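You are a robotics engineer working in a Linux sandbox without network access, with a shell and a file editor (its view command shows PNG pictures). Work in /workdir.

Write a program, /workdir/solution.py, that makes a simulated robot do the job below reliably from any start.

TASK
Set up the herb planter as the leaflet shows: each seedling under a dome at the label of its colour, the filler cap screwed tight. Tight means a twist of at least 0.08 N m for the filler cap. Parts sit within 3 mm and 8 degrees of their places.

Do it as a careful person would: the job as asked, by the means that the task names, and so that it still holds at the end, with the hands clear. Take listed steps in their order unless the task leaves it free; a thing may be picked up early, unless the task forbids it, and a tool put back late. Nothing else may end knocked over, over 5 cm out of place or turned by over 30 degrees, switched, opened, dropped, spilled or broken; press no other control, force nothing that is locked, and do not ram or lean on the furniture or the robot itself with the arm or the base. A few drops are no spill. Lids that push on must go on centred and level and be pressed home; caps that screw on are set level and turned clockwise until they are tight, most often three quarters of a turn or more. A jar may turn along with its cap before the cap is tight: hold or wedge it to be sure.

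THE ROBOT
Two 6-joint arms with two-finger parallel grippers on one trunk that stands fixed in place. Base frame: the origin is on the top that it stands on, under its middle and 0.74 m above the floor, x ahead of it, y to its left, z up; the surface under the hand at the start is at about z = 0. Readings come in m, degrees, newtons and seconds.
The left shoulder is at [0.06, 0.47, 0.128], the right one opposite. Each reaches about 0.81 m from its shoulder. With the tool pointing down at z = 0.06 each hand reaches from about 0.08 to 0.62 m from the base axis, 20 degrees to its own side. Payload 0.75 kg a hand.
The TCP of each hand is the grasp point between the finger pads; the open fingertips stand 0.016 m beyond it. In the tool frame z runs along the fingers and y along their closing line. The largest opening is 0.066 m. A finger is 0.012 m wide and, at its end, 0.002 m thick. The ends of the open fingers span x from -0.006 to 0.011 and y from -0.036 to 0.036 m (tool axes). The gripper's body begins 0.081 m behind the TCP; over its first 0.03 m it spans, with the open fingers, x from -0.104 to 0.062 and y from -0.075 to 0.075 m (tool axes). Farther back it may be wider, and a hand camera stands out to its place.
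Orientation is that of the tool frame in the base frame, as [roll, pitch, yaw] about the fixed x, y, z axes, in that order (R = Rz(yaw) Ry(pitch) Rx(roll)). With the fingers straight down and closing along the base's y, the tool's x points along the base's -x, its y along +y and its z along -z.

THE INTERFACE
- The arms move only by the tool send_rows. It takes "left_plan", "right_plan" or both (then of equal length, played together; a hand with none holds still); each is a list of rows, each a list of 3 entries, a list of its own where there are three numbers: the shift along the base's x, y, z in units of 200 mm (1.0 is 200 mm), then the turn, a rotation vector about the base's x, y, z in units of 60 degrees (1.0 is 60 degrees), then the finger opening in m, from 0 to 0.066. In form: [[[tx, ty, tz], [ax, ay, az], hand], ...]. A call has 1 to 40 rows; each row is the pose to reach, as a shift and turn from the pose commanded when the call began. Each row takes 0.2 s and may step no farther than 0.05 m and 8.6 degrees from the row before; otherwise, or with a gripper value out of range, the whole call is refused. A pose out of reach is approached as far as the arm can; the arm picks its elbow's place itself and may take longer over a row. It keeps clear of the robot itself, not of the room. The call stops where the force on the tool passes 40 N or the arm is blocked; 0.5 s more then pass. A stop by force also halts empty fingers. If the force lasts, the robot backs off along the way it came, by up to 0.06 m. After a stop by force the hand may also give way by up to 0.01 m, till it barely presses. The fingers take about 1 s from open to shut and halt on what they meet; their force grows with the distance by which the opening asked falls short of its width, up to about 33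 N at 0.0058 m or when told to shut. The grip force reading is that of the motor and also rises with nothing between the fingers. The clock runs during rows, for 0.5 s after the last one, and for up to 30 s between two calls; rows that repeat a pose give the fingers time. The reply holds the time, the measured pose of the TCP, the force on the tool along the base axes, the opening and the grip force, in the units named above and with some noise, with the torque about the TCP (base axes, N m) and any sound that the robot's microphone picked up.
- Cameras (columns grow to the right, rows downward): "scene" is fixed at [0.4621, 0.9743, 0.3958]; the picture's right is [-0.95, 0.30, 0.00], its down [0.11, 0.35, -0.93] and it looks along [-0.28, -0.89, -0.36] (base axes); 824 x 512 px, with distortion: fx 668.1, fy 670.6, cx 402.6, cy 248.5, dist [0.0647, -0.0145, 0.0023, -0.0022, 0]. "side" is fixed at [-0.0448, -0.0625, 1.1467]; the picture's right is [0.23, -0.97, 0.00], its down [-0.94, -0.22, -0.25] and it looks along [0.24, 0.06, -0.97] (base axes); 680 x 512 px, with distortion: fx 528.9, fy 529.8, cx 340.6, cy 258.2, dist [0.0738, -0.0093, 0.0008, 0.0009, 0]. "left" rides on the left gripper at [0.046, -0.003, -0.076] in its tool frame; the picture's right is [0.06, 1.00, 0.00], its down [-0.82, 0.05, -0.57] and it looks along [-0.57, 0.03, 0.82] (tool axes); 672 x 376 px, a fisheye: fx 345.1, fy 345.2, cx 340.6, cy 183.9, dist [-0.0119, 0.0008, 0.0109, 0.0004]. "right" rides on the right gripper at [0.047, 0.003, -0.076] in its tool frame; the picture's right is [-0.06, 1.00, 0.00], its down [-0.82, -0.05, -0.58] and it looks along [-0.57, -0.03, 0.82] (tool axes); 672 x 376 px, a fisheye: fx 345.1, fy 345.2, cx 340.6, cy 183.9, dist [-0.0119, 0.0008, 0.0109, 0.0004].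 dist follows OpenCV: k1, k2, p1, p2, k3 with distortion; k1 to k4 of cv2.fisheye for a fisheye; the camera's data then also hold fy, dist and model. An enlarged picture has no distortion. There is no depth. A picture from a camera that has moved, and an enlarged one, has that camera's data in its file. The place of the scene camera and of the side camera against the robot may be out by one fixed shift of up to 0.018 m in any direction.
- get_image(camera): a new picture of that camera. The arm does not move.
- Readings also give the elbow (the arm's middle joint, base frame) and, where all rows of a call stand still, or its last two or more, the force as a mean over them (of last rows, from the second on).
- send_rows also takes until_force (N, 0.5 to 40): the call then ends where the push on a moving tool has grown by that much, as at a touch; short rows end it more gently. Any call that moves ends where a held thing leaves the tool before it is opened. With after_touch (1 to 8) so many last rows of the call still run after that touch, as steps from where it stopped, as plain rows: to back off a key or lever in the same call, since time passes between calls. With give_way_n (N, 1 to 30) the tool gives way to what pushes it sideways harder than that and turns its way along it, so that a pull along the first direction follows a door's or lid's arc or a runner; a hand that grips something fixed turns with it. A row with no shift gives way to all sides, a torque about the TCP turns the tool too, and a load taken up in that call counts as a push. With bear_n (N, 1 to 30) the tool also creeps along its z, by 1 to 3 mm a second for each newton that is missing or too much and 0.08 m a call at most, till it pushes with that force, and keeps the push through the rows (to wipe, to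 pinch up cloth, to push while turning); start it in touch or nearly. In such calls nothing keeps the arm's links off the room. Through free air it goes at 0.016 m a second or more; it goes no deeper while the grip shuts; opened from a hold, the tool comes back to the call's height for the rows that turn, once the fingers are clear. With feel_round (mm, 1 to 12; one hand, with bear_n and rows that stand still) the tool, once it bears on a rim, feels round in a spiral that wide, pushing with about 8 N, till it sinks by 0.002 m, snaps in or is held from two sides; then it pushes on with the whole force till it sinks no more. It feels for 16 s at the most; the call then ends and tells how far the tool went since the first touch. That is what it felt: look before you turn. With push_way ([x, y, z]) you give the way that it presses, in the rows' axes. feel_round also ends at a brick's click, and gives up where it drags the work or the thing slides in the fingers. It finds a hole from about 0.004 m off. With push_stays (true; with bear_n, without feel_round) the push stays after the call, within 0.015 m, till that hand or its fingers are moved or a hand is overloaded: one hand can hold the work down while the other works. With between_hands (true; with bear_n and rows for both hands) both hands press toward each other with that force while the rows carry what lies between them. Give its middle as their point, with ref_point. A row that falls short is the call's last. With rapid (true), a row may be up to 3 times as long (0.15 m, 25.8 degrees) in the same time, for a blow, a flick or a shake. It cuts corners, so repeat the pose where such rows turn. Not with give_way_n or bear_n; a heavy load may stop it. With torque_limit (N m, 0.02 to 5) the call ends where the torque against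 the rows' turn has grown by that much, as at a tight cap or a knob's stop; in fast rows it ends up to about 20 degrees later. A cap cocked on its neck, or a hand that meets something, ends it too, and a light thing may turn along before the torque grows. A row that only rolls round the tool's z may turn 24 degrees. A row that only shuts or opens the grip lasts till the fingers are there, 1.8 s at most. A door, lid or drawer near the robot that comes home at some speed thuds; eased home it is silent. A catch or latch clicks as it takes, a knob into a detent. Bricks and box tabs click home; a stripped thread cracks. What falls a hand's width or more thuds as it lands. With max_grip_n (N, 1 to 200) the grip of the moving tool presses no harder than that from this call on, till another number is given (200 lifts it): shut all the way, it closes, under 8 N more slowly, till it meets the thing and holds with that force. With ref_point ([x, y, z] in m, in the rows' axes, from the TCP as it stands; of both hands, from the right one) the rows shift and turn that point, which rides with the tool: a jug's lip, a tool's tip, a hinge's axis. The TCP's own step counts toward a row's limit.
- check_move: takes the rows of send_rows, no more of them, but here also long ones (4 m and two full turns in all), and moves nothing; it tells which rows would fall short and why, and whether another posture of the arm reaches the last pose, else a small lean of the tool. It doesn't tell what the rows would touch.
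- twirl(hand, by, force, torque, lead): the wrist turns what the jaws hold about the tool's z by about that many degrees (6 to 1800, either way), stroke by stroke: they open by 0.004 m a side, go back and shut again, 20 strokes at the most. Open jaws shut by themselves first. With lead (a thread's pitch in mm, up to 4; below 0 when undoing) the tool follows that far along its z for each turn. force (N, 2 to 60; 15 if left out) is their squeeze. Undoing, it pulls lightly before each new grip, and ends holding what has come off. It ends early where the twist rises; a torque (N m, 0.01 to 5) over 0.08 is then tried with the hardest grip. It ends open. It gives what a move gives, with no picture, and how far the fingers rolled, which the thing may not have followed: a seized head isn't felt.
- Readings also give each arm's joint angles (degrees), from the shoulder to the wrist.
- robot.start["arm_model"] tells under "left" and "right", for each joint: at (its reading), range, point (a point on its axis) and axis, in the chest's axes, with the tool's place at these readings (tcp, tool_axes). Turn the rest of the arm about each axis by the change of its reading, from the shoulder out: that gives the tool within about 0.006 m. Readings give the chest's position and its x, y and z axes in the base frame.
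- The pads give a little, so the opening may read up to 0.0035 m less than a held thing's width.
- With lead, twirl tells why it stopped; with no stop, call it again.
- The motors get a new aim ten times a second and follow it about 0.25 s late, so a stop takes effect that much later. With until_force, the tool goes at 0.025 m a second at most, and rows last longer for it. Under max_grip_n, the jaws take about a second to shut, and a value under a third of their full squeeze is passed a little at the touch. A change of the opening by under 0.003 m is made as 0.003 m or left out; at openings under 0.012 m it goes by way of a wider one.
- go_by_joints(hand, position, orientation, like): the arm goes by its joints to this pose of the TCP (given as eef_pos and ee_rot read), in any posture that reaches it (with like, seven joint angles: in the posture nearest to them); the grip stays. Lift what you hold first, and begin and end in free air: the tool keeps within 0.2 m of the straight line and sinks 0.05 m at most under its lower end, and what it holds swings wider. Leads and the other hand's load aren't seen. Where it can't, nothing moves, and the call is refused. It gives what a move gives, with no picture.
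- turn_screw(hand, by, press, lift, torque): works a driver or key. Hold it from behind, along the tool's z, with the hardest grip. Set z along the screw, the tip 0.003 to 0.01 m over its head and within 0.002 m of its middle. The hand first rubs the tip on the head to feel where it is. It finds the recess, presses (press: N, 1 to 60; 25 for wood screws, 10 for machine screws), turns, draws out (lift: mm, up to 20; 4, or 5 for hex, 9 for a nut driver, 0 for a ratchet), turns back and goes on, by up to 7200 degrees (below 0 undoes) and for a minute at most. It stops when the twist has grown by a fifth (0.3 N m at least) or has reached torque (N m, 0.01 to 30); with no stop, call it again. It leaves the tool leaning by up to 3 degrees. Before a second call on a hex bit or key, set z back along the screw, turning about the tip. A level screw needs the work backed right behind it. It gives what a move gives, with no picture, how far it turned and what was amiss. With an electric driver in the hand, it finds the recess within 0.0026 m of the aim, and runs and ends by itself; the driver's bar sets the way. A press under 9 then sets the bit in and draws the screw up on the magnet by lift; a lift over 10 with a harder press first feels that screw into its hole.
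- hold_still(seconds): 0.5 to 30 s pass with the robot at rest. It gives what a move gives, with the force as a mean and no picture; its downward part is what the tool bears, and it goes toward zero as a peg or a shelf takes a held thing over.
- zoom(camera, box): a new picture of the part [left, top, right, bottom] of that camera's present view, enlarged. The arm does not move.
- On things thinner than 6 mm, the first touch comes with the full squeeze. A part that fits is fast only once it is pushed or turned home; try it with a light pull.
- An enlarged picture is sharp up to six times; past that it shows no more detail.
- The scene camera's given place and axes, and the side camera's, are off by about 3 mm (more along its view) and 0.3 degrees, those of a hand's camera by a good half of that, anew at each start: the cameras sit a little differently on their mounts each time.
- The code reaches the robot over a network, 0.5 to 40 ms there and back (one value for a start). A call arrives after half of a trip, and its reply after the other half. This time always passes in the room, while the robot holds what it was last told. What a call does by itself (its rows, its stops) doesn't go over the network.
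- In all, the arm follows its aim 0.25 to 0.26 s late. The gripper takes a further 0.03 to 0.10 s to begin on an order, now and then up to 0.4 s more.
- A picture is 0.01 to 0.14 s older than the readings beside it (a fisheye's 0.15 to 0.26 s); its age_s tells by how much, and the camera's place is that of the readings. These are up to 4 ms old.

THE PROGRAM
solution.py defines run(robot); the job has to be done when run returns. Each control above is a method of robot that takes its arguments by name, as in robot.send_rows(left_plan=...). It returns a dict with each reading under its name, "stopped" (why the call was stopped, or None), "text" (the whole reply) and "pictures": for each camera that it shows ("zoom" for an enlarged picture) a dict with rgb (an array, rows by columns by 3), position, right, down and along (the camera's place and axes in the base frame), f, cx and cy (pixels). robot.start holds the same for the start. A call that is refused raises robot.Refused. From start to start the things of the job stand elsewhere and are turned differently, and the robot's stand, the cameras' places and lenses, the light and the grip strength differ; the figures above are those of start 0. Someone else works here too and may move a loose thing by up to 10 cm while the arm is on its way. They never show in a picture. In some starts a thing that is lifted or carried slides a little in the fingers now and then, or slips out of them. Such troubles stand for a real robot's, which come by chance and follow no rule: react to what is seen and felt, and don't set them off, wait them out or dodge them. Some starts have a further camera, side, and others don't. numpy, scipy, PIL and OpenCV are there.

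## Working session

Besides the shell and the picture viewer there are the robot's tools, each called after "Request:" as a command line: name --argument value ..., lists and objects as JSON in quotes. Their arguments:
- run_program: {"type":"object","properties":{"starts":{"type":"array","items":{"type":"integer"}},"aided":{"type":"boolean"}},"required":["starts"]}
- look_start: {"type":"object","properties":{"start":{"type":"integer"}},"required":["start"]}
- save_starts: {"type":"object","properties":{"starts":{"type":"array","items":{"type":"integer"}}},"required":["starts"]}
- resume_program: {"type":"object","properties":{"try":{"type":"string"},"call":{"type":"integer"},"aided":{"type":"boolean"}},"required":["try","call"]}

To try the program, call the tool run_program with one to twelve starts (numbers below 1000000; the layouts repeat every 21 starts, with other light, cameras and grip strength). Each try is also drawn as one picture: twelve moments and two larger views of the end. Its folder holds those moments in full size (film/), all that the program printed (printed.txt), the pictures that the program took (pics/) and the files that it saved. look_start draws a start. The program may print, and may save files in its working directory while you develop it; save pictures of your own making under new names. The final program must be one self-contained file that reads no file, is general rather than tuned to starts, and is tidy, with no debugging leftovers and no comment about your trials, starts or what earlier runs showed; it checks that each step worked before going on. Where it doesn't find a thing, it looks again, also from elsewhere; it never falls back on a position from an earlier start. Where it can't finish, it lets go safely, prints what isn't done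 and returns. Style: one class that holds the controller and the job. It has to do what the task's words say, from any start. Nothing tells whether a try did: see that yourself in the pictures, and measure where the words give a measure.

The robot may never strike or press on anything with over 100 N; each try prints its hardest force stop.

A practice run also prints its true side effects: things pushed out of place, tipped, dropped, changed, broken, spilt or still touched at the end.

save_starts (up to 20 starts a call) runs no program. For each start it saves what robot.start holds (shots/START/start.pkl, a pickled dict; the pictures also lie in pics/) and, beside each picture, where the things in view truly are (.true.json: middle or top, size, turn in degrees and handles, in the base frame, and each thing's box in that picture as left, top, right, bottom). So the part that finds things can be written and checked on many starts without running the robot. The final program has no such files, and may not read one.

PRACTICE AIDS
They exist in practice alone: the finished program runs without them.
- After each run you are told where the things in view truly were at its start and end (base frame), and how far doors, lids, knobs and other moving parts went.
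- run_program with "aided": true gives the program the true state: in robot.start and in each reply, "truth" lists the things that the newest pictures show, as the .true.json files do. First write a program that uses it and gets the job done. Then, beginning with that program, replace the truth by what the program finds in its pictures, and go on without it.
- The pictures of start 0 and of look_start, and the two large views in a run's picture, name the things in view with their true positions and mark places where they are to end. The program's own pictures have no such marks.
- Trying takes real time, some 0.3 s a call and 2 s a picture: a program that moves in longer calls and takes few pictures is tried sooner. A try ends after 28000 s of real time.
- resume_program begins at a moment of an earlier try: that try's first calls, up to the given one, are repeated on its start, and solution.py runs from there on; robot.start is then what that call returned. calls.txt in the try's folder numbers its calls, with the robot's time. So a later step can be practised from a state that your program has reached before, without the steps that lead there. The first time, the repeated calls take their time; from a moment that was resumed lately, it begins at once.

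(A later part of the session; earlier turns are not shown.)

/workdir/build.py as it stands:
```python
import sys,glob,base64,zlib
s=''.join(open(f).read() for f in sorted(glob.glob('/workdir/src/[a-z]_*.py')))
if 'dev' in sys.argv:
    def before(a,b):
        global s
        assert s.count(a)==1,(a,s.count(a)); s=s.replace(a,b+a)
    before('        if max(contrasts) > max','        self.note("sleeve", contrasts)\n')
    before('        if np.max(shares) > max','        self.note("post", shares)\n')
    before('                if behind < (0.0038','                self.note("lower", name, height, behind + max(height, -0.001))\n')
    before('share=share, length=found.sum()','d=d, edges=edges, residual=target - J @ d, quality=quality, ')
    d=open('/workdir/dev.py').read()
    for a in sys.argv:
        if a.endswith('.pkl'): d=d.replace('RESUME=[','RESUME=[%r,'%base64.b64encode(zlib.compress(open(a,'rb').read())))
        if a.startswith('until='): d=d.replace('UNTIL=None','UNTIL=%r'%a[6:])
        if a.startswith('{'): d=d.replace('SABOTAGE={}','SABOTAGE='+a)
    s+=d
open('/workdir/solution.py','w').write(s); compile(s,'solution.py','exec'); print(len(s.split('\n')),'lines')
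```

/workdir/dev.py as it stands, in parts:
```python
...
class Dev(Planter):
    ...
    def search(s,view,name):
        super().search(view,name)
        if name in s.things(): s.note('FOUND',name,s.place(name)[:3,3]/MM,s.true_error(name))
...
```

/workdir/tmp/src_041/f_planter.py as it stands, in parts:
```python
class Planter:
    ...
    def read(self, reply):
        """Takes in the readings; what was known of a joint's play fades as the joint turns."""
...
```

```bash
cd /workdir && for k in 202 207 208; do grep -E "SABOTAGE (hood|post)|FAILED" runs/045_start$k/dev.txt | cut -c1-330; done; python3 - <<'EOF'
import re,cv2,numpy as np
ims=[]
for k in (202,207,208):
    L=open(f'/workdir/runs/045_start{k}/dev.txt').read().split('\n')
    i=[j for j,l in enumerate(L) if re.search('SABOTAGE (hood|post)',l)][0]
    ns=[int(l.split()[0]) for l in L[i:] if ' look ' in l and 'zoom' not in l][:2]
    ims.append(np.hstack([cv2.resize(cv2.imread(f'/workdir/runs/045_start{k}/v/{n:04d}.jpg'),(560,313),interpolation=cv2.INTER_AREA) for n in ns]))
cv2.imwrite('/workdir/tmp/m.jpg',np.vstack(ims))
EOF
```

```text
 525  1400  1252 SABOTAGE hood late [-0.64  1.73 39.90]
 681  2454  2302 FAILED hood [ 0.00  0.00  0.00] [ 0.00  0.00  0.00] {'name': 'lamp hood', 'centre': [0.274, -0.077, 0.146], 'size': [0.23, 0.085, 0.03], 'yaw': -105.0, 'tilt': 138, 'foot_top_z': [0.07, 0.222]}
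 762  3129  3026 FAILED dome 2 [-1.18  0.52 -0.19] [-0.35 -0.03  0.04] {'name': 'seedling dome', 'centre': [0.263, -0.089, 0.115], 'size': [0.058, 0.058, 0.069], 'yaw': -108.0, 'tilt': 0, 'foot_top_z': [0.081, 0.15]}
 481  1267  1153 SABOTAGE hood late [  7.61   5.63  50.99]
 544  1602  1456 FAILED hood [ 0.00  0.00  0.00] [ 0.00  0.00  0.00] {'name': 'lamp hood', 'centre': [0.219, -0.04, 0.146], 'size': [0.23, 0.085, 0.03], 'yaw': 88.0, 'tilt': 105, 'foot_top_z': [0.077, 0.215]}
 494  1272  1141 SABOTAGE post late [-5.19  3.73 38.17]
 559  1495  1319 FAILED post [ 0.00  0.00  0.00] [ 0.00  0.00  0.00] {'name': 'lamp post', 'centre': [0.203, -0.113, 0.084], 'size': [0.02, 0.012, 0.16], 'yaw': -80.0, 'tilt': 90, 'foot_top_z': [0.078, 0.09]}
```

View /workdir/tmp/m.jpg

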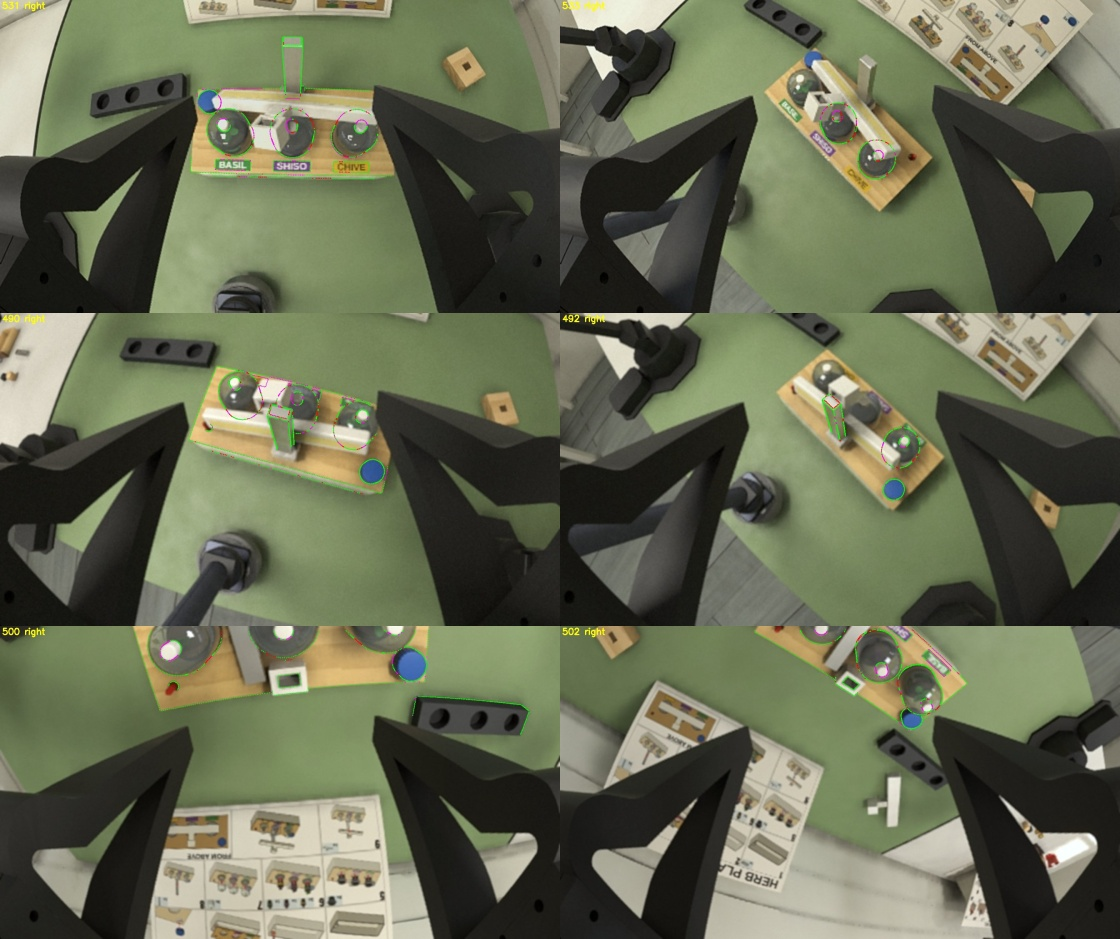

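```bash
cd /workdir && python3 build.py && cmp solution.py tmp/final_042.py && echo same as 042 && grep -n -E "open\(|pickle|truth|import |print\(" solution.py
```

```text
2197 lines
same as 042
2:import cv2
3:import numpy as np
4:from scipy.spatial import ConvexHull
5:from scipy.spatial.transform import Rotation
644:# How far each joint's reading may be from the truth: a fixed part, a part that grows with its load, and its play.
1613:            self.review(self.inspect(hand, self.in_the_open(point, name), 0.26, 35 * DEG, bearing, [name]), [name])
1621:    def in_the_open(self, point, name):
1754:        point = self.in_the_open(point, known)
2039:            print(trouble)
2192:        print("Not done: " + ", ".join(left) if left else "The planter is set up.")
```

Request:
run_program --starts '[211,212,213,214,215,216,217,218,219,220,221,222]'

```text
start 211: the program ran to its end; ended at 1264 s after 491 calls; force stops 0; side effects: none; picture: runs/046_start211/film.png
truly, at the start (base frame, m): planter tank middle [0.254, 0.05, 0.035], turned -86.0 degrees; level float middle [0.135, -0.069, 0.045], turned -35.0 degrees; planter deck middle [0.438, 0.067, 0.021], turned -85.0 degrees; planting cup middle [0.178, 0.299, 0.024], turned -86.0 degrees; basil seedling middle [0.368, 0.281, 0.044], turned -96.0 degrees; seedling dome middle [0.3, -0.162, 0.035], turned -3.0 degrees; planting cup middle [0.264, 0.344, 0.024], turned 24.0 degrees; shiso seedling middle [0.388, 0.513, 0.04], turned 109.0 degrees; seedling dome middle [0.227, -0.258, 0.035], turned -90.0 degrees; planting cup middle [0.306, 0.55, 0.024], turned -101.0 degrees; chive seedling middle [0.375, 0.356, 0.044], turned -26.0 degrees; seedling dome middle [0.238, -0.388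, 0.035], turned 39.0 degrees; lamp post middle [0.464, -0.325, 0.084], turned -116.0 degrees; lamp hood middle [0.513, 0.475, 0.015], turned -86.0 degrees; filler cap middle [0.468, -0.24, 0.008], turned 89.0 degrees; post holder middle [0.464, -0.325, 0.014], turned -116.0 degrees
truly, at the end (base frame, m): planter tank middle [0.254, 0.05, 0.035], turned -86.0 degrees; level float middle [0.303, -0.07, 0.053], turned -46.0 degrees; planter deck middle [0.254, 0.049, 0.085], turned -86.0 degrees; planting cup middle [0.249, -0.037, 0.066], turned 113.0 degrees; basil seedling middle [0.235, 0.133, 0.086], turned -146.0 degrees; seedling dome middle [0.249, -0.038, 0.116], turned 16.0 degrees; planting cup middle [0.243, 0.049, 0.066], turned 11.0 degrees; shiso seedling middle [0.243, 0.047, 0.086], turned 38.0 degrees; seedling dome middle [0.236, 0.133, 0.116], turned -132.0 degrees; planting cup middle [0.237, 0.133, 0.066], turned 172.0 degrees; chive seedling middle [0.249, -0.038, 0.086], turned 143.0 degrees; seedling dome middle [0.242, 0.049, 0.116], turned -122.0 degrees; lamp post middle [0.296, 0.052, 0.159], turned -86.0 degrees; lamp hood middle [0.265, 0.05, 0.227], turned -86.0 degrees; filler cap middle [0.286, 0.178, 0.086], turned -12.0 degrees; seedling holder middle [0.375, 0.356, 0.012], turned -96.0 degrees
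the dome 1 is not where it was
The planter is set up.

start 212: the program ran to its end; ended at 1305 s after 498 calls; force stops 0; side effects: none; picture: runs/046_start212/film.png
truly, at the start (base frame, m): planter tank middle [0.185, 0.01, 0.035], turned -90.0 degrees; level float middle [0.503, -0.29, 0.045], turned 100.0 degrees; planter deck middle [0.424, -0.035, 0.021], turned -80.0 degrees; planting cup middle [0.27, 0.453, 0.024], turned -95.0 degrees; basil seedling middle [0.366, 0.168, 0.04], turned -104.0 degrees; seedling dome middle [0.248, -0.188, 0.035], turned -87.0 degrees; planting cup middle [0.079, 0.306, 0.024], turned 133.0 degrees; shiso seedling middle [0.372, 0.392, 0.044], turned -50.0 degrees; seedling dome middle [0.211, -0.274, 0.035], turned -5.0 degrees; planting cup middle [0.17, 0.292, 0.024], turned -84.0 degrees; chive seedling middle [0.378, 0.317, 0.044], turned -15.0 degrees; seedling dome middle [0.147, -0.355, 0.035], turned 49.0 degrees; lamp post middle [0.33, -0.413, 0.084], turned -123.0 degrees; lamp hood middle [0.518, 0.417, 0.015], turned -88.0 degrees; filler cap middle [0.35, -0.25, 0.008], turned -124.0 degrees; post holder middle [0.33, -0.413, 0.014], turned -123.0 degrees
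truly, at the end (base frame, m): planter tank middle [0.184, 0.01, 0.035], turned -90.0 degrees; level float middle [0.223, -0.114, 0.053], turned 144.0 degrees; planter deck middle [0.184, 0.01, 0.085], turned -90.0 degrees; planting cup middle [0.171, -0.075, 0.066], turned -36.0 degrees; basil seedling middle [0.171, 0.095, 0.086], turned -134.0 degrees; seedling dome middle [0.172, 0.011, 0.116], turned -74.0 degrees; planting cup middle [0.172, 0.01, 0.066], turned 177.0 degrees; shiso seedling middle [0.172, 0.01, 0.086], turned -96.0 degrees; seedling dome middle [0.17, 0.096, 0.116], turned 175.0 degrees; planting cup middle [0.171, 0.095, 0.066], turned -99.0 degrees; chive seedling middle [0.173, -0.076, 0.086], turned 75.0 degrees; seedling dome middle [0.171, -0.074, 0.116], turned 64.0 degrees; lamp post middle [0.226, 0.01, 0.159], turned 90.0 degrees; lamp hood middle [0.194, 0.01, 0.228], turned -90.0 degrees; filler cap middle [0.225, 0.136, 0.086], turned -109.0 degrees; post holder middle [0.33, -0.413, 0.014], turned -123.0 degrees
The planter is set up.

start 213: the program ran to its end; ended at 1278 s after 493 calls; force stops 0; side effects: none; picture: runs/046_start213/film.png
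truly, at the start (base frame, m): planter tank middle [0.284, -0.068, 0.035], turned -93.0 degrees; level float middle [0.435, -0.293, 0.045], turned 37.0 degrees; planter deck middle [0.45, -0.05, 0.021], turned -92.0 degrees; planting cup middle [0.089, 0.112, 0.024], turned 129.0 degrees; basil seedling middle [0.174, 0.103, 0.04], turned 98.0 degrees; seedling dome middle [0.114, -0.246, 0.035], turned 17.0 degrees; planting cup middle [0.223, 0.18, 0.024], turned -98.0 degrees; shiso seedling middle [0.339, 0.363, 0.044], turned -50.0 degrees; seedling dome middle [0.248, -0.347, 0.035], turned 170.0 degrees; planting cup middle [0.214, 0.391, 0.024], turned 125.0 degrees; chive seedling middle [0.346, 0.288, 0.044], turned -15.0 degrees; seedling dome middle [0.22, -0.463, 0.035], turned 149.0 degrees; lamp post middle [0.449, -0.389, 0.084], turned -74.0 degrees; lamp hood middle [0.561, 0.314, 0.015], turned 2.0 degrees; filler cap middle [0.352, -0.32, 0.008], turned 59.0 degrees; seedling holder middle [0.346, 0.288, 0.012], turned -85.0 degrees
truly, at the end (base frame, m): planter tank middle [0.284, -0.068, 0.035], turned -93.0 degrees; level float middle [0.317, -0.193, 0.053], turned 20.0 degrees; planter deck middle [0.285, -0.068, 0.085], turned -93.0 degrees; planting cup middle [0.269, -0.152, 0.066], turned -113.0 degrees; basil seedling middle [0.278, 0.017, 0.086], turned 110.0 degrees; seedling dome middle [0.269, -0.151, 0.116], turned -1.0 degrees; planting cup middle [0.273, -0.068, 0.066], turned 94.0 degrees; shiso seedling middle [0.273, -0.068, 0.086], turned 113.0 degrees; seedling dome middle [0.278, 0.017, 0.116], turned 48.0 degrees; planting cup middle [0.278, 0.018, 0.066], turned 93.0 degrees; chive seedling middle [0.269, -0.153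, 0.086], turned 133.0 degrees; seedling dome middle [0.273, -0.068, 0.116], turned -153.0 degrees; lamp post middle [0.327, -0.07, 0.159], turned 87.0 degrees; lamp hood middle [0.295, -0.069, 0.228], turned -93.0 degrees; filler cap middle [0.332, 0.056, 0.086], turned 101.0 degrees; seedling holder middle [0.346, 0.288, 0.012], turned -85.0 degrees
The planter is set up.

start 214: the program ran to its end; ended at 1194 s after 483 calls; force stops 0; side effects: none; picture: runs/046_start214/film.png
truly, at the start (base frame, m): planter tank middle [0.175, -0.021, 0.035], turned 106.0 degrees; level float middle [0.447, -0.395, 0.045], turned -35.0 degrees; planter deck middle [0.401, -0.071, 0.021], turned -87.0 degrees; planting cup middle [0.117, 0.22, 0.024], turned -64.0 degrees; basil seedling middle [0.338, 0.149, 0.044], turned -93.0 degrees; seedling dome middle [0.215, -0.247, 0.035], turned 33.0 degrees; planting cup middle [0.155, 0.361, 0.024], turned 86.0 degrees; shiso seedling middle [0.445, 0.328, 0.04], turned 164.0 degrees; seedling dome middle [0.303, -0.311, 0.035], turned 84.0 degrees; planting cup middle [0.227, 0.275, 0.024], turned -76.0 degrees; chive seedling middle [0.342, 0.224, 0.044], turned -23.0 degrees; seedling dome middle [0.208, -0.373, 0.035], turned 152.0 degrees; lamp post middle [0.341, -0.514, 0.084], turned -55.0 degrees; lamp hood middle [0.567, 0.302, 0.015], turned 85.0 degrees; filler cap middle [0.384, -0.385, 0.008], turned -162.0 degrees; seedling holder middle [0.342, 0.224, 0.012], turned -93.0 degrees
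truly, at the end (base frame, m): planter tank middle [0.176, -0.021, 0.035], turned 106.0 degrees; level float middle [0.103, 0.087, 0.053], turned -109.0 degrees; planter deck middle [0.176, -0.021, 0.085], turned 106.0 degrees; planting cup middle [0.188, -0.018, 0.066], turned -17.0 degrees; basil seedling middle [0.212, -0.099, 0.086], turned 53.0 degrees; seedling dome middle [0.188, -0.018, 0.116], turned 49.0 degrees; planting cup middle [0.164, 0.065, 0.066], turned 58.0 degrees; shiso seedling middle [0.188, -0.019, 0.086], turned 91.0 degrees; seedling dome middle [0.164, 0.065, 0.116], turned -20.0 degrees; planting cup middle [0.211, -0.099, 0.066], turned 45.0 degrees; chive seedling middle [0.166, 0.064, 0.086], turned -52.0 degrees; seedling dome middle [0.212, -0.1, 0.116], turned -164.0 degrees; lamp post middle [0.136, -0.033, 0.159], turned 106.0 degrees; lamp hood middle [0.166, -0.024, 0.228], turned 106.0 degrees; filler cap middle [0.173, -0.153, 0.086], turned 79.0 degrees; post holder middle [0.341, -0.514, 0.014], turned -55.0 degrees
The planter is set up.

start 215: the program ran to its end; ended at 1181 s after 471 calls; force stops 0; side effects: none; picture: runs/046_start215/film.png
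truly, at the start (base frame, m): planter tank middle [0.207, 0.088, 0.035], turned -83.0 degrees; level float middle [0.288, -0.206, 0.045], turned -47.0 degrees; planter deck middle [0.41, -0.026, 0.021], turned -97.0 degrees; planting cup middle [0.101, 0.309, 0.024], turned -108.0 degrees; basil seedling middle [0.325, 0.326, 0.044], turned -87.0 degrees; seedling dome middle [0.169, -0.218, 0.035], turned -4.0 degrees; planting cup middle [0.23, 0.369, 0.024], turned -111.0 degrees; shiso seedling middle [0.317, 0.476, 0.044], turned -52.0 degrees; seedling dome middle [0.059, -0.323, 0.035], turned 33.0 degrees; planting cup middle [0.21, 0.525, 0.024], turned -58.0 degrees; chive seedling middle [0.321, 0.401, 0.044], turned -17.0 degrees; seedling dome middle [0.289, -0.347, 0.035], turned 88.0 degrees; lamp post middle [0.394, -0.319, 0.084], turned -103.0 degrees; lamp hood middle [0.434, 0.285, 0.015], turned -96.0 degrees; filler cap middle [0.25, -0.13, 0.008], turned -165.0 degrees; post holder middle [0.394, -0.319, 0.014], turned -103.0 degrees
truly, at the end (base frame, m): planter tank middle [0.207, 0.088, 0.035], turned -83.0 degrees; level float middle [0.26, -0.03, 0.053], turned -26.0 degrees; planter deck middle [0.206, 0.087, 0.085], turned -83.0 degrees; planting cup middle [0.205, 0.001, 0.066], turned -101.0 degrees; basil seedling middle [0.184, 0.171, 0.086], turned -125.0 degrees; seedling dome middle [0.205, 0.001, 0.116], turned 3.0 degrees; planting cup middle [0.184, 0.171, 0.066], turned -149.0 degrees; shiso seedling middle [0.195, 0.085, 0.086], turned -120.0 degrees; seedling dome middle [0.195, 0.086, 0.116], turned 175.0 degrees; planting cup middle [0.195, 0.085, 0.066], turned -97.0 degrees; chive seedling middle [0.205,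 0.001, 0.086], turned -70.0 degrees; seedling dome middle [0.185, 0.171, 0.116], turned -115.0 degrees; lamp post middle [0.248, 0.092, 0.159], turned 97.0 degrees; lamp hood middle [0.217, 0.088, 0.227], turned -83.0 degrees; filler cap middle [0.232, 0.217, 0.086], turned -68.0 degrees; seedling holder middle [0.321, 0.401, 0.012], turned -87.0 degrees
The planter is set up.

start 216: the program ran to its end; ended at 1290 s after 498 calls; force stops 0; side effects: none; picture: runs/046_start216/film.png
truly, at the start (base frame, m): planter tank middle [0.26, 0.03, 0.035], turned -83.0 degrees; level float middle [0.418, -0.129, 0.045], turned 155.0 degrees; planter deck middle [0.432, 0.066, 0.021], turned -87.0 degrees; planting cup middle [0.209, 0.294, 0.024], turned 22.0 degrees; basil seedling middle [0.337, 0.303, 0.044], turned -90.0 degrees; seedling dome middle [0.305, -0.201, 0.035], turned 1.0 degrees; planting cup middle [0.086, 0.339, 0.024], turned 105.0 degrees; shiso seedling middle [0.418, 0.549, 0.04], turned 53.0 degrees; seedling dome middle [0.049, -0.125, 0.035], turned -95.0 degrees; planting cup middle [0.271, 0.554, 0.024], turned 92.0 degrees; chive seedling middle [0.337, 0.378, 0.044], turned -20.0 degrees; seedling dome middle [0.281, -0.303, 0.035], turned 166.0 degrees; lamp post middle [0.392, -0.332, 0.084], turned -76.0 degrees; lamp hood middle [0.544, 0.384, 0.015], turned -11.0 degrees; filler cap middle [0.445, -0.22, 0.008], turned -3.0 degrees; seedling holder middle [0.337, 0.378, 0.012], turned -90.0 degrees
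truly, at the end (base frame, m): planter tank middle [0.26, 0.03, 0.035], turned -83.0 degrees; level float middle [0.313, -0.089, 0.053], turned 162.0 degrees; planter deck middle [0.26, 0.03, 0.085], turned -84.0 degrees; planting cup middle [0.239, 0.113, 0.066], turned -2.0 degrees; basil seedling middle [0.24, 0.112, 0.086], turned -129.0 degrees; seedling dome middle [0.258, -0.055, 0.116], turned 22.0 degrees; planting cup middle [0.248, 0.028, 0.066], turned 156.0 degrees; shiso seedling middle [0.248, 0.028, 0.086], turned -31.0 degrees; seedling dome middle [0.248, 0.029, 0.116], turned 106.0 degrees; planting cup middle [0.258, -0.056, 0.066], turned -143.0 degrees; chive seedling middle [0.259, -0.057, 0.086], turned 75.0 degrees; seedling dome middle [0.239, 0.113, 0.116], turned 7.0 degrees; lamp post middle [0.302, 0.035, 0.159], turned 96.0 degrees; lamp hood middle [0.27, 0.031, 0.228], turned -84.0 degrees; filler cap middle [0.287, 0.16, 0.086], turned -88.0 degrees; seedling holder middle [0.337, 0.378, 0.012], turned -90.0 degrees
The planter is set up.

start 217: the program ran to its end; ended at 1357 s after 539 calls; force stops 0; side effects: none; picture: runs/046_start217/film.png
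truly, at the start (base frame, m): planter tank middle [0.189, -0.105, 0.035], turned -80.0 degrees; level float middle [0.337, -0.444, 0.045], turned -82.0 degrees; planter deck middle [0.426, -0.158, 0.021], turned -88.0 degrees; planting cup middle [0.286, 0.144, 0.024], turned -95.0 degrees; basil seedling middle [0.361, 0.046, 0.04], turned -32.0 degrees; seedling dome middle [0.175, -0.339, 0.035], turned -55.0 degrees; planting cup middle [0.216, 0.367, 0.024], turned -15.0 degrees; shiso seedling middle [0.258, 0.268, 0.04], turned 15.0 degrees; seedling dome middle [0.242, -0.45, 0.035], turned -2.0 degrees; planting cup middle [0.465, 0.041, 0.024], turned -92.0 degrees; chive seedling middle [0.149, 0.225, 0.04], turned -68.0 degrees; seedling dome middle [0.206, -0.591, 0.035], turned 162.0 degrees; lamp post middle [0.352, -0.51, 0.084], turned -87.0 degrees; lamp hood middle [0.55, 0.276, 0.015], turned 8.0 degrees; filler cap middle [0.401, -0.378, 0.008], turned 6.0 degrees; seedling holder middle [0.36, 0.224, 0.012], turned -90.0 degrees
truly, at the end (base frame, m): planter tank middle [0.189, -0.107, 0.035], turned -80.0 degrees; level float middle [0.249, -0.222, 0.053], turned 4.0 degrees; planter deck middle [0.189, -0.108, 0.085], turned -80.0 degrees; planting cup middle [0.177, -0.11, 0.066], turned 95.0 degrees; basil seedling middle [0.162, -0.028, 0.086], turned -51.0 degrees; seedling dome middle [0.162, -0.026, 0.116], turned -29.0 degrees; planting cup middle [0.162, -0.027, 0.066], turned -65.0 degrees; shiso seedling middle [0.178, -0.111, 0.086], turned -169.0 degrees; seedling dome middle [0.177, -0.109, 0.116], turned 69.0 degrees; planting cup middle [0.192, -0.193, 0.066], turned 99.0 degrees; chive seedling middle [0.193, -0.193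, 0.086], turned -82.0 degrees; seedling dome middle [0.192, -0.193, 0.116], turned -98.0 degrees; lamp post middle [0.23, -0.1, 0.159], turned -80.0 degrees; lamp hood middle [0.199, -0.106, 0.228], turned -80.0 degrees; filler cap middle [0.207, 0.024, 0.086], turned -118.0 degrees; post holder middle [0.352, -0.51, 0.014], turned -87.0 degrees
the left arm was stopped: stopped in row 8 (left hand): the held thing left the tool; the commanded pose is now the measured one
The planter is set up.

start 218: the program ran to its end; ended at 1222 s after 481 calls; force stops 0; side effects: none; picture: runs/046_start218/film.png
truly, at the start (base frame, m): planter tank middle [0.193, 0.01, 0.035], turned -71.0 degrees; level float middle [0.326, -0.294, 0.045], turned -144.0 degrees; planter deck middle [0.417, 0.016, 0.021], turned -93.0 degrees; planting cup middle [0.14, 0.237, 0.024], turned 118.0 degrees; basil seedling middle [0.376, 0.266, 0.044], turned -92.0 degrees; seedling dome middle [0.233, -0.239, 0.035], turned -84.0 degrees; planting cup middle [0.166, 0.332, 0.024], turned 19.0 degrees; shiso seedling middle [0.326, 0.501, 0.04], turned 160.0 degrees; seedling dome middle [0.043, -0.292, 0.035], turned 76.0 degrees; planting cup middle [0.273, 0.241, 0.024], turned -115.0 degrees; chive seedling middle [0.378, 0.341, 0.044], turned -22.0 degrees; seedling dome middle [0.366, -0.43, 0.035], turned 169.0 degrees; lamp post middle [0.463, -0.343, 0.084], turned -73.0 degrees; lamp hood middle [0.562, 0.316, 0.015], turned -168.0 degrees; filler cap middle [0.394, -0.23, 0.008], turned -59.0 degrees; seedling holder middle [0.378, 0.341, 0.012], turned -92.0 degrees
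truly, at the end (base frame, m): planter tank middle [0.193, 0.01, 0.035], turned -71.0 degrees; level float middle [0.27, -0.094, 0.053], turned -111.0 degrees; planter deck middle [0.192, 0.009, 0.085], turned -71.0 degrees; planting cup middle [0.181, 0.005, 0.066], turned 79.0 degrees; basil seedling middle [0.154, 0.084, 0.086], turned -153.0 degrees; seedling dome middle [0.181, 0.006, 0.116], turned -65.0 degrees; planting cup middle [0.209, -0.076, 0.066], turned 156.0 degrees; shiso seedling middle [0.182, 0.006, 0.086], turned 89.0 degrees; seedling dome middle [0.21, -0.076, 0.116], turned 35.0 degrees; planting cup middle [0.153, 0.085, 0.066], turned -143.0 degrees; chive seedling middle [0.209, -0.078, 0.086], turned 132.0 degrees; seedling dome middle [0.153, 0.086, 0.116], turned 98.0 degrees; lamp post middle [0.232, 0.023, 0.159], turned 109.0 degrees; lamp hood middle [0.202, 0.012, 0.228], turned -71.0 degrees; filler cap middle [0.19, 0.142, 0.086], turned 5.0 degrees; seedling holder middle [0.378, 0.341, 0.012], turned -92.0 degrees
the left arm was stopped: stopped in row 9 (left hand): the held thing left the tool; the commanded pose is now the measured one
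The planter is set up.

start 219: the program ran to its end; ended at 1232 s after 480 calls; force stops 0; side effects: none; picture: runs/046_start219/film.png
truly, at the start (base frame, m): planter tank middle [0.241, -0.072, 0.035], turned -101.0 degrees; level float middle [0.362, -0.439, 0.045], turned 142.0 degrees; planter deck middle [0.422, -0.158, 0.021], turned -91.0 degrees; planting cup middle [0.192, 0.223, 0.024], turned -145.0 degrees; basil seedling middle [0.475, 0.084, 0.04], turned -54.0 degrees; seedling dome middle [0.108, -0.305, 0.035], turned -176.0 degrees; planting cup middle [0.271, 0.401, 0.024], turned 74.0 degrees; shiso seedling middle [0.34, 0.3, 0.044], turned -62.0 degrees; seedling dome middle [0.292, -0.345, 0.035], turned -149.0 degrees; planting cup middle [0.081, 0.32, 0.024], turned -164.0 degrees; chive seedling middle [0.33, 0.225, 0.044], turned -27.0 degrees; seedling dome middle [0.245, -0.491, 0.035], turned -10.0 degrees; lamp post middle [0.459, -0.473, 0.084], turned -70.0 degrees; lamp hood middle [0.469, 0.283, 0.015], turned 90.0 degrees; filler cap middle [0.413, -0.367, 0.008], turned -116.0 degrees; seedling holder middle [0.33, 0.225, 0.012], turned -97.0 degrees
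truly, at the end (base frame, m): planter tank middle [0.241, -0.072, 0.035], turned -101.0 degrees; level float middle [0.255, -0.201, 0.053], turned 176.0 degrees; planter deck middle [0.241, -0.072, 0.085], turned -101.0 degrees; planting cup middle [0.245, 0.014, 0.066], turned -155.0 degrees; basil seedling middle [0.245, 0.014, 0.086], turned 9.0 degrees; seedling dome middle [0.213, -0.153, 0.116], turned 173.0 degrees; planting cup middle [0.228, -0.071, 0.066], turned -116.0 degrees; shiso seedling middle [0.227, -0.07, 0.086], turned 92.0 degrees; seedling dome middle [0.245, 0.015, 0.116], turned 96.0 degrees; planting cup middle [0.213, -0.153, 0.066], turned 49.0 degrees; chive seedling middle [0.213, -0.152, 0.086], turned 140.0 degrees; seedling dome middle [0.227, -0.071, 0.116], turned 130.0 degrees; lamp post middle [0.282, -0.08, 0.159], turned -101.0 degrees; lamp hood middle [0.251, -0.074, 0.228], turned -101.0 degrees; filler cap middle [0.305, 0.044, 0.086], turned -97.0 degrees; post holder middle [0.459, -0.473, 0.014], turned -70.0 degrees
the dome 2 is not where it was
The planter is set up.

start 220: the program ran to its end; ended at 1336 s after 522 calls; force stops 0; side effects: none; picture: runs/046_start220/film.png
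truly, at the start (base frame, m): planter tank middle [0.271, -0.09, 0.035], turned -91.0 degrees; level float middle [0.357, -0.327, 0.045], turned 176.0 degrees; planter deck middle [0.446, -0.114, 0.021], turned -94.0 degrees; planting cup middle [0.145, 0.073, 0.024], turned 155.0 degrees; basil seedling middle [0.36, 0.149, 0.044], turned -90.0 degrees; seedling dome middle [0.279, -0.304, 0.035], turned -94.0 degrees; planting cup middle [0.274, 0.156, 0.024], turned 2.0 degrees; shiso seedling middle [0.409, 0.377, 0.04], turned -85.0 degrees; seedling dome middle [0.132, -0.269, 0.035], turned -113.0 degrees; planting cup middle [0.075, 0.228, 0.024], turned -93.0 degrees; chive seedling middle [0.27, 0.26, 0.04], turned -151.0 degrees; seedling dome middle [0.249, -0.408, 0.035], turned 13.0 degrees; lamp post middle [0.48, -0.474, 0.084], turned -101.0 degrees; lamp hood middle [0.471, 0.218, 0.015], turned 91.0 degrees; filler cap middle [0.373, -0.395, 0.008], turned 16.0 degrees; seedling holder middle [0.36, 0.224, 0.012], turned -90.0 degrees
truly, at the end (base frame, m): planter tank middle [0.271, -0.09, 0.035], turned -91.0 degrees; level float middle [0.307, -0.215, 0.053], turned -171.0 degrees; planter deck middle [0.271, -0.09, 0.085], turned -91.0 degrees; planting cup middle [0.257, -0.173, 0.066], turned -103.0 degrees; basil seedling middle [0.262, -0.005, 0.086], turned -106.0 degrees; seedling dome middle [0.261, -0.004, 0.116], turned 174.0 degrees; planting cup middle [0.259, -0.089, 0.066], turned 165.0 degrees; shiso seedling middle [0.259, -0.09, 0.086], turned 62.0 degrees; seedling dome middle [0.257, -0.174, 0.116], turned -131.0 degrees; planting cup middle [0.261, -0.005, 0.066], turned -65.0 degrees; chive seedling middle [0.257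, -0.173, 0.086], turned 162.0 degrees; seedling dome middle [0.259, -0.089, 0.116], turned 56.0 degrees; lamp post middle [0.313, -0.091, 0.159], turned -91.0 degrees; lamp hood middle [0.282, -0.09, 0.227], turned -91.0 degrees; filler cap middle [0.315, 0.036, 0.086], turned 90.0 degrees; post holder middle [0.478, -0.473, 0.014], turned -101.0 degrees
The planter is set up.

start 221: the program ran to its end; ended at 1318 s after 524 calls; force stops 0; side effects: none; picture: runs/046_start221/film.png
truly, at the start (base frame, m): planter tank middle [0.286, 0.014, 0.035], turned -90.0 degrees; level float middle [0.075, -0.279, 0.045], turned 97.0 degrees; planter deck middle [0.445, -0.017, 0.021], turned -95.0 degrees; planting cup middle [0.166, 0.128, 0.024], turned -27.0 degrees; basil seedling middle [0.294, 0.235, 0.04], turned 9.0 degrees; seedling dome middle [0.108, -0.202, 0.035], turned 68.0 degrees; planting cup middle [0.199, 0.278, 0.024], turned 40.0 degrees; shiso seedling middle [0.372, 0.502, 0.04], turned -58.0 degrees; seedling dome middle [0.26, -0.214, 0.035], turned 88.0 degrees; planting cup middle [0.213, 0.484, 0.024], turned -156.0 degrees; chive seedling middle [0.378, 0.315, 0.044], turned -22.0 degrees; seedling dome middle [0.279, -0.422, 0.035], turned 175.0 degrees; lamp post middle [0.486, -0.341, 0.084], turned -90.0 degrees; lamp hood middle [0.488, 0.372, 0.015], turned -93.0 degrees; filler cap middle [0.285, -0.298, 0.008], turned 148.0 degrees; seedling holder middle [0.378, 0.315, 0.012], turned -92.0 degrees
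truly, at the end (base frame, m): planter tank middle [0.287, 0.013, 0.035], turned -90.0 degrees; level float middle [0.326, -0.11, 0.053], turned 67.0 degrees; planter deck middle [0.287, 0.014, 0.085], turned -90.0 degrees; planting cup middle [0.275, -0.071, 0.066], turned 82.0 degrees; basil seedling middle [0.277, 0.098, 0.086], turned -6.0 degrees; seedling dome middle [0.275, 0.015, 0.116], turned -157.0 degrees; planting cup middle [0.275, 0.099, 0.066], turned 41.0 degrees; shiso seedling middle [0.273, 0.015, 0.086], turned -127.0 degrees; seedling dome middle [0.276, 0.1, 0.116], turned -32.0 degrees; planting cup middle [0.275, 0.014, 0.066], turned -157.0 degrees; chive seedling middle [0.276, -0.07, 0.086], turned 100.0 degrees; seedling dome middle [0.275, -0.071, 0.116], turned -140.0 degrees; lamp post middle [0.329, 0.014, 0.159], turned 90.0 degrees; lamp hood middle [0.297, 0.014, 0.228], turned -90.0 degrees; filler cap middle [0.328, 0.14, 0.086], turned 42.0 degrees; seedling holder middle [0.378, 0.315, 0.012], turned -92.0 degrees
the cup 3 is not where it was
The planter is set up.

start 222: the program ran to its end; ended at 1273 s after 501 calls; force stops 0; side effects: none; picture: runs/046_start222/film.png
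truly, at the start (base frame, m): planter tank middle [0.232, -0.067, 0.035], turned 93.0 degrees; level float middle [0.328, -0.253, 0.045], turned 31.0 degrees; planter deck middle [0.402, -0.055, 0.021], turned 90.0 degrees; planting cup middle [0.054, 0.187, 0.024], turned 149.0 degrees; basil seedling middle [0.376, 0.176, 0.044], turned -90.0 degrees; seedling dome middle [0.219, -0.286, 0.035], turned -27.0 degrees; planting cup middle [0.075, 0.087, 0.024], turned 28.0 degrees; shiso seedling middle [0.169, 0.361, 0.04], turned -115.0 degrees; seedling dome middle [0.317, -0.331, 0.035], turned -155.0 degrees; planting cup middle [0.153, 0.219, 0.024], turned 69.0 degrees; chive seedling middle [0.376, 0.251, 0.044], turned -20.0 degrees; seedling dome middle [0.236, -0.434, 0.035], turned 168.0 degrees; lamp post middle [0.38, -0.491, 0.084], turned -106.0 degrees; lamp hood middle [0.633, 0.259, 0.015], turned -96.0 degrees; filler cap middle [0.449, -0.391, 0.008], turned 89.0 degrees; seedling holder middle [0.376, 0.251, 0.012], turned -90.0 degrees
truly, at the end (base frame, m): planter tank middle [0.232, -0.068, 0.035], turned 93.0 degrees; level float middle [0.187, 0.055, 0.053], turned -146.0 degrees; planter deck middle [0.232, -0.068, 0.085], turned 92.0 degrees; planting cup middle [0.24, 0.016, 0.066], turned 163.0 degrees; basil seedling middle [0.248, -0.153, 0.086], turned 107.0 degrees; seedling dome middle [0.248, -0.152, 0.116], turned -10.0 degrees; planting cup middle [0.244, -0.067, 0.066], turned 106.0 degrees; shiso seedling middle [0.244, -0.067, 0.086], turned 7.0 degrees; seedling dome middle [0.244, -0.066, 0.116], turned -122.0 degrees; planting cup middle [0.248, -0.152, 0.066], turned -44.0 degrees; chive seedling middle [0.24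, 0.015, 0.086], turned -48.0 degrees; seedling dome middle [0.241, 0.017, 0.116], turned 20.0 degrees; lamp post middle [0.19, -0.07, 0.159], turned -88.0 degrees; lamp hood middle [0.221, -0.069, 0.228], turned 92.0 degrees; filler cap middle [0.196, -0.196, 0.086], turned -43.0 degrees; post holder middle [0.38, -0.491, 0.014], turned -106.0 degrees
The planter is set up.
```

```bash
cd /workdir && cmp solution.py tmp/final_042.py && echo same && wc -l solution.py && ls -d runs/046* runs/042* 2>/dev/null; d=$(ls -d runs/046* | head -1); ls $d; grep -n -i "torque" $d/calls.txt | cut -c1-220 | head -30; grep -n "0.13\|TIGHT" solution.py
```

```text
same
2196 solution.py
runs/042_start177
runs/042_start178
runs/042_start179
runs/042_start180
runs/042_start181
runs/042_start182
runs/042_start183
runs/042_start184
runs/042_start185
runs/042_start186
runs/042_start187
runs/042_start188
runs/046_start211
runs/046_start212
runs/046_start213
runs/046_start214
runs/046_start215
runs/046_start216
runs/046_start217
runs/046_start218
runs/046_start219
runs/046_start220
runs/046_start221
runs/046_start222
calls.txt
film
film.png
pics
printed.txt
solution.py
149:    "table": (-0.13, -0.38, 0.06, 0.11, 20, 255),
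809:TIGHT, CAP_PITCH = 0.13, 3.3  # the twist that the cap must stand (N m), and how far it sinks in a turn (mm)
2122:            if not turn(np.arange(3, min(52, (angle - turned) / DEG), 3), torque_limit=TIGHT):
2128:                turn(np.arange(2, 13, 2), torque_limit=1.6 * TIGHT)
```

```bash
cd /workdir && for d in runs/046* runs/042*; do echo "== $d"; cut -c1-200 $d/printed.txt; done
```

```text
== runs/046_start211
the dome 1 is not where it was
The planter is set up.
== runs/046_start212
The planter is set up.
== runs/046_start213
The planter is set up.
== runs/046_start214
The planter is set up.
== runs/046_start215
The planter is set up.
== runs/046_start216
The planter is set up.
== runs/046_start217
the left arm was stopped: stopped in row 8 (left hand): the held thing left the tool; the commanded pose is now the measured one
The planter is set up.
== runs/046_start218
the left arm was stopped: stopped in row 9 (left hand): the held thing left the tool; the commanded pose is now the measured one
The planter is set up.
== runs/046_start219
the dome 2 is not where it was
The planter is set up.
== runs/046_start220
The planter is set up.
== runs/046_start221
the cup 3 is not where it was
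The planter is set up.
== runs/046_start222
The planter is set up.
== runs/042_start177
the cup 3 is not where it was
The planter is set up.
== runs/042_start178
the hood is not where it was
The planter is set up.
== runs/042_start179
The planter is set up.
== runs/042_start180
the cup 3 is not where it was
The planter is set up.
== runs/042_start181
the cap is not where it was
The planter is set up.
== runs/042_start182
the dome 3 is not where it was
The planter is set up.
== runs/042_start183
the hood is not where it was
The planter is set up.
== runs/042_start184
The planter is set up.
== runs/042_start185
The planter is set up.
== runs/042_start186
The planter is set up.
== runs/042_start187
The planter is set up.
== runs/042_start188
the left arm was stopped: stopped in row 8 (left hand): the held thing left the tool; the commanded pose is now the measured one
The planter is set up.
```

```bash
cd /workdir && sed -n 2085,2150p solution.py; echo; head -5 runs/046_start211/calls.txt | cut -c1-300; wc -l runs/046_start211/calls.txt; cmp runs/046_start211/solution.py solution.py && echo "046 ran this file"
```

```text
        """The hand, and its frame on the cap, from which it can turn farthest clockwise; with that angle."""
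        yaws = -np.arange(72) * 10 * DEG
        holds = joint(2, yaws) @ frame([0, 0, 0.02], tool_axes(0))
        options = []
        for hand in HANDS:
            q = self.posture(hand, self.place("cap") @ holds)
            others = self.standing(["cap", "deck", "tank"]) + self.fixtures
            room = headroom(carried(self.place("cap") @ holds, hand_points(0.05)), others)
            cost = strain(q) + crowding(room, 5 * MM, 20 * MM) + self.shyness(hand, q)
            for first in range(36):
                able = (cost[first:] < 1.5) & (q[first:, 5] >= q[first, 5]) & (yaws[first] - yaws[first:] < 5.5)
                count = np.argmin(able)
                options.append((min(count, 25) - 10 * cost[first], hand, holds[first], (count - 1) * 10 * DEG))
        return max(options, key=lambda option: option[0])[1:]

    def cap_is_down(self):
        return self.nodes["cap"]["pose"][2, 3] < 15.6 * MM

    def twist(self, hand, angle):
        """Turns the gripped cap by up to that angle. True if it stands the twist twice at one place, or if it is
        down on the deck already and the fingers slide on it."""
        arm, stop = self.arms[hand], -np.inf
        start, width = arm["q"], arm["width"]
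        sink = self.posture(hand, moved(self.place(hand), -UP * MM)) - start

        def turn(further, **options):
            """Rolls the hand on by these angles, pressing a little and following the thread."""
            turns = arm["q"][5] - start[5] + np.array(further)[:, None] * DEG
            path = start + sink * (1 + CAP_PITCH * turns / (2 * np.pi)) + turns * np.eye(6)[5]
            return self.follow(hand, path, free=False, **options)["stopped"]

        for _ in range(16):
            turned, sliding = arm["q"][5] - start[5], arm["width"] < width - 2 * MM
            if self.cap_is_down() and (sliding or turned > 120 * DEG):
                return True
            if sliding or angle - turned < 9 * DEG:
                break
            if not turn(np.arange(3, min(52, (angle - turned) / DEG), 3), torque_limit=TIGHT):
                turn([-1.5])
            elif arm["q"][5] - stop > 8 * DEG:
                stop = arm["q"][5]
            else:
                turn([-1.5])
                turn(np.arange(2, 13, 2), torque_limit=1.6 * TIGHT)
                return True
        return False

    def screw_cap(self):
        """One stroke on the cap; True if it is then tight."""
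        hand, hold, angle = self.plan_stroke()
        if angle < 30 * DEG:
            raise RuntimeError("no room to turn the cap")
        grip = dict(HANDLING["cap"]["grips"][0], hold=hold)
        self.close_on(hand, "cap", grip)
        self.loosen("cap", spread((0.5, 0.5, 2), (1, 1, 0.01)))
        self.loosen("tank", SHOVE / 4)
        tight = self.twist(hand, angle)
        self.grip(hand, grip["opening"])
        self.withdraw(hand, "cap")
        return tight and self.cap_is_down()

    def work_on(self, name, parent, home, tries):
        """One try at a step; True once it is done."""
        self.find_missing([name, parent] + ["sleeve"] * (name == "float"))
        if not self.seated(name, parent, home):
            self.install(name, parent, home, tries)

1 3.5 s send_rows
2 7.1 s send_rows
3 14.0 s send_rows
4 17.5 s send_rows
5 17.5 s get_image
491 runs/046_start211/calls.txt
046 ran this file
```

View /workdir/runs/046_start222/film.png

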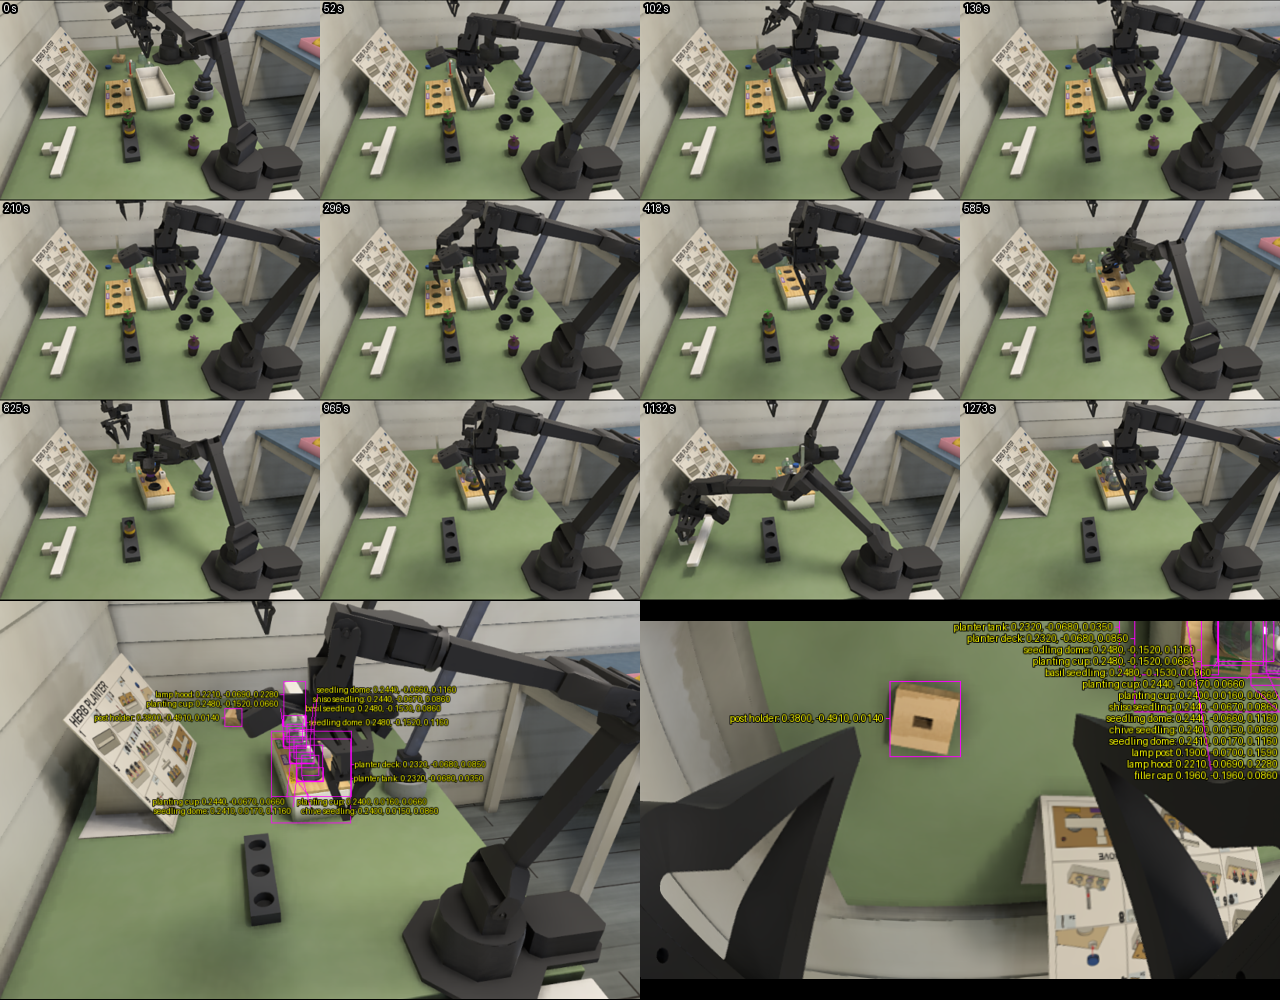

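```bash
cd /workdir && ls -t tmp | head -20; sed -n 2150,2196p solution.py; python3 - <<'E'
import glob,re
for d in sorted(glob.glob('runs/046_*'))+sorted(glob.glob('runs/042_*'))[:2]:
    L=[l.split() for l in open(d+'/calls.txt')]
    t=[float(l[1]) for l in L]; k=[l[3] for l in L]
    dt=[t[0]]+[b-a for a,b in zip(t,t[1:])]
    runs=[];i=0
    while i<len(k):
        j=i
        while j<len(k) and k[j]=='send_rows': j+=1
        if j-i>=11: runs.append((i+1,[round(x,1) for x in dt[i:j]]))
        i=j+1
    print(d)
    for r in runs:
        if sum(0.6<=x<=0.9 for x in r[1])>=2 and sum(3.6<=x<=4.6 for x in r[1])>=2: print('   ',r)
E
```

```text
m.jpg
f0.txt
f1.txt
final_042.py
dev.txt
log.pkl
state_0382.pkl
state_0357.pkl
state_0336.pkl
state_0315.pkl
state_0295.pkl
state_0253.pkl
state_0232.pkl
state_0212.pkl
state_0191.pkl
state_0171.pkl
state_0151.pkl
state_0103.pkl
state_0082.pkl
state_0045.pkl
            self.install(name, parent, home, tries)
        if not self.seated(name, parent, home):
            return False
        if name == "cap":
            return self.screw_cap()
        self.constrain(parent, name, np.eye(6)[2:3], motion(self.nodes[name]["pose"], home)[2:3], [0.3 * MM])
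        return True

    def finish(self, name, parent, home):
        """Works at one step till it is done, making good what goes wrong; False if it cannot be done."""
        self.refuted.clear()
        self.searches.pop(name, None)
        for arm in self.arms.values():
            arm["mishaps"].clear()
        if any(self.attempt(self.work_on, name, parent, home, tries) for tries in range(14)):
            self.done.append(name)
        return name in self.done

    def remaining(self):
        return [(name, parent, home) for name, parent, home in self.steps() if name not in self.done]

    def look_over(self, hand):
        """Looks at the finished planter; a part that has left its place is to be done again."""
        self.make_way(hand)
        self.review(self.inspect(hand, apply(self.place("deck"), UP * 0.06), 0.34, 45 * DEG, about=self.things()))
        for name in self.gone & set(self.done):
            self.tell(self.lose(name))

    def run(self):
        self.survey()
        for _ in range(2 * len(self.remaining())):
            if not self.remaining():
                for hand in HANDS:
                    self.attempt(self.look_over, hand)
            if not self.remaining() or not self.finish(*self.remaining()[0]):
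                break
        for hand in HANDS * 3:
            if self.arms[hand]["holds"]:
                self.attempt(self.put_aside, hand)
        for hand in HANDS:
            self.attempt(self.make_way, hand)
        left = [name for name, _, _ in self.remaining()]
        print("Not done: " + ", ".join(left) if left else "The planter is set up.")


def run(robot):
    Planter(robot).run()
runs/046_start211
runs/046_start212
runs/046_start213
runs/046_start214
runs/046_start215
runs/046_start216
runs/046_start217
runs/046_start218
runs/046_start219
runs/046_start220
runs/046_start221
runs/046_start222
runs/042_start177
runs/042_start178
```

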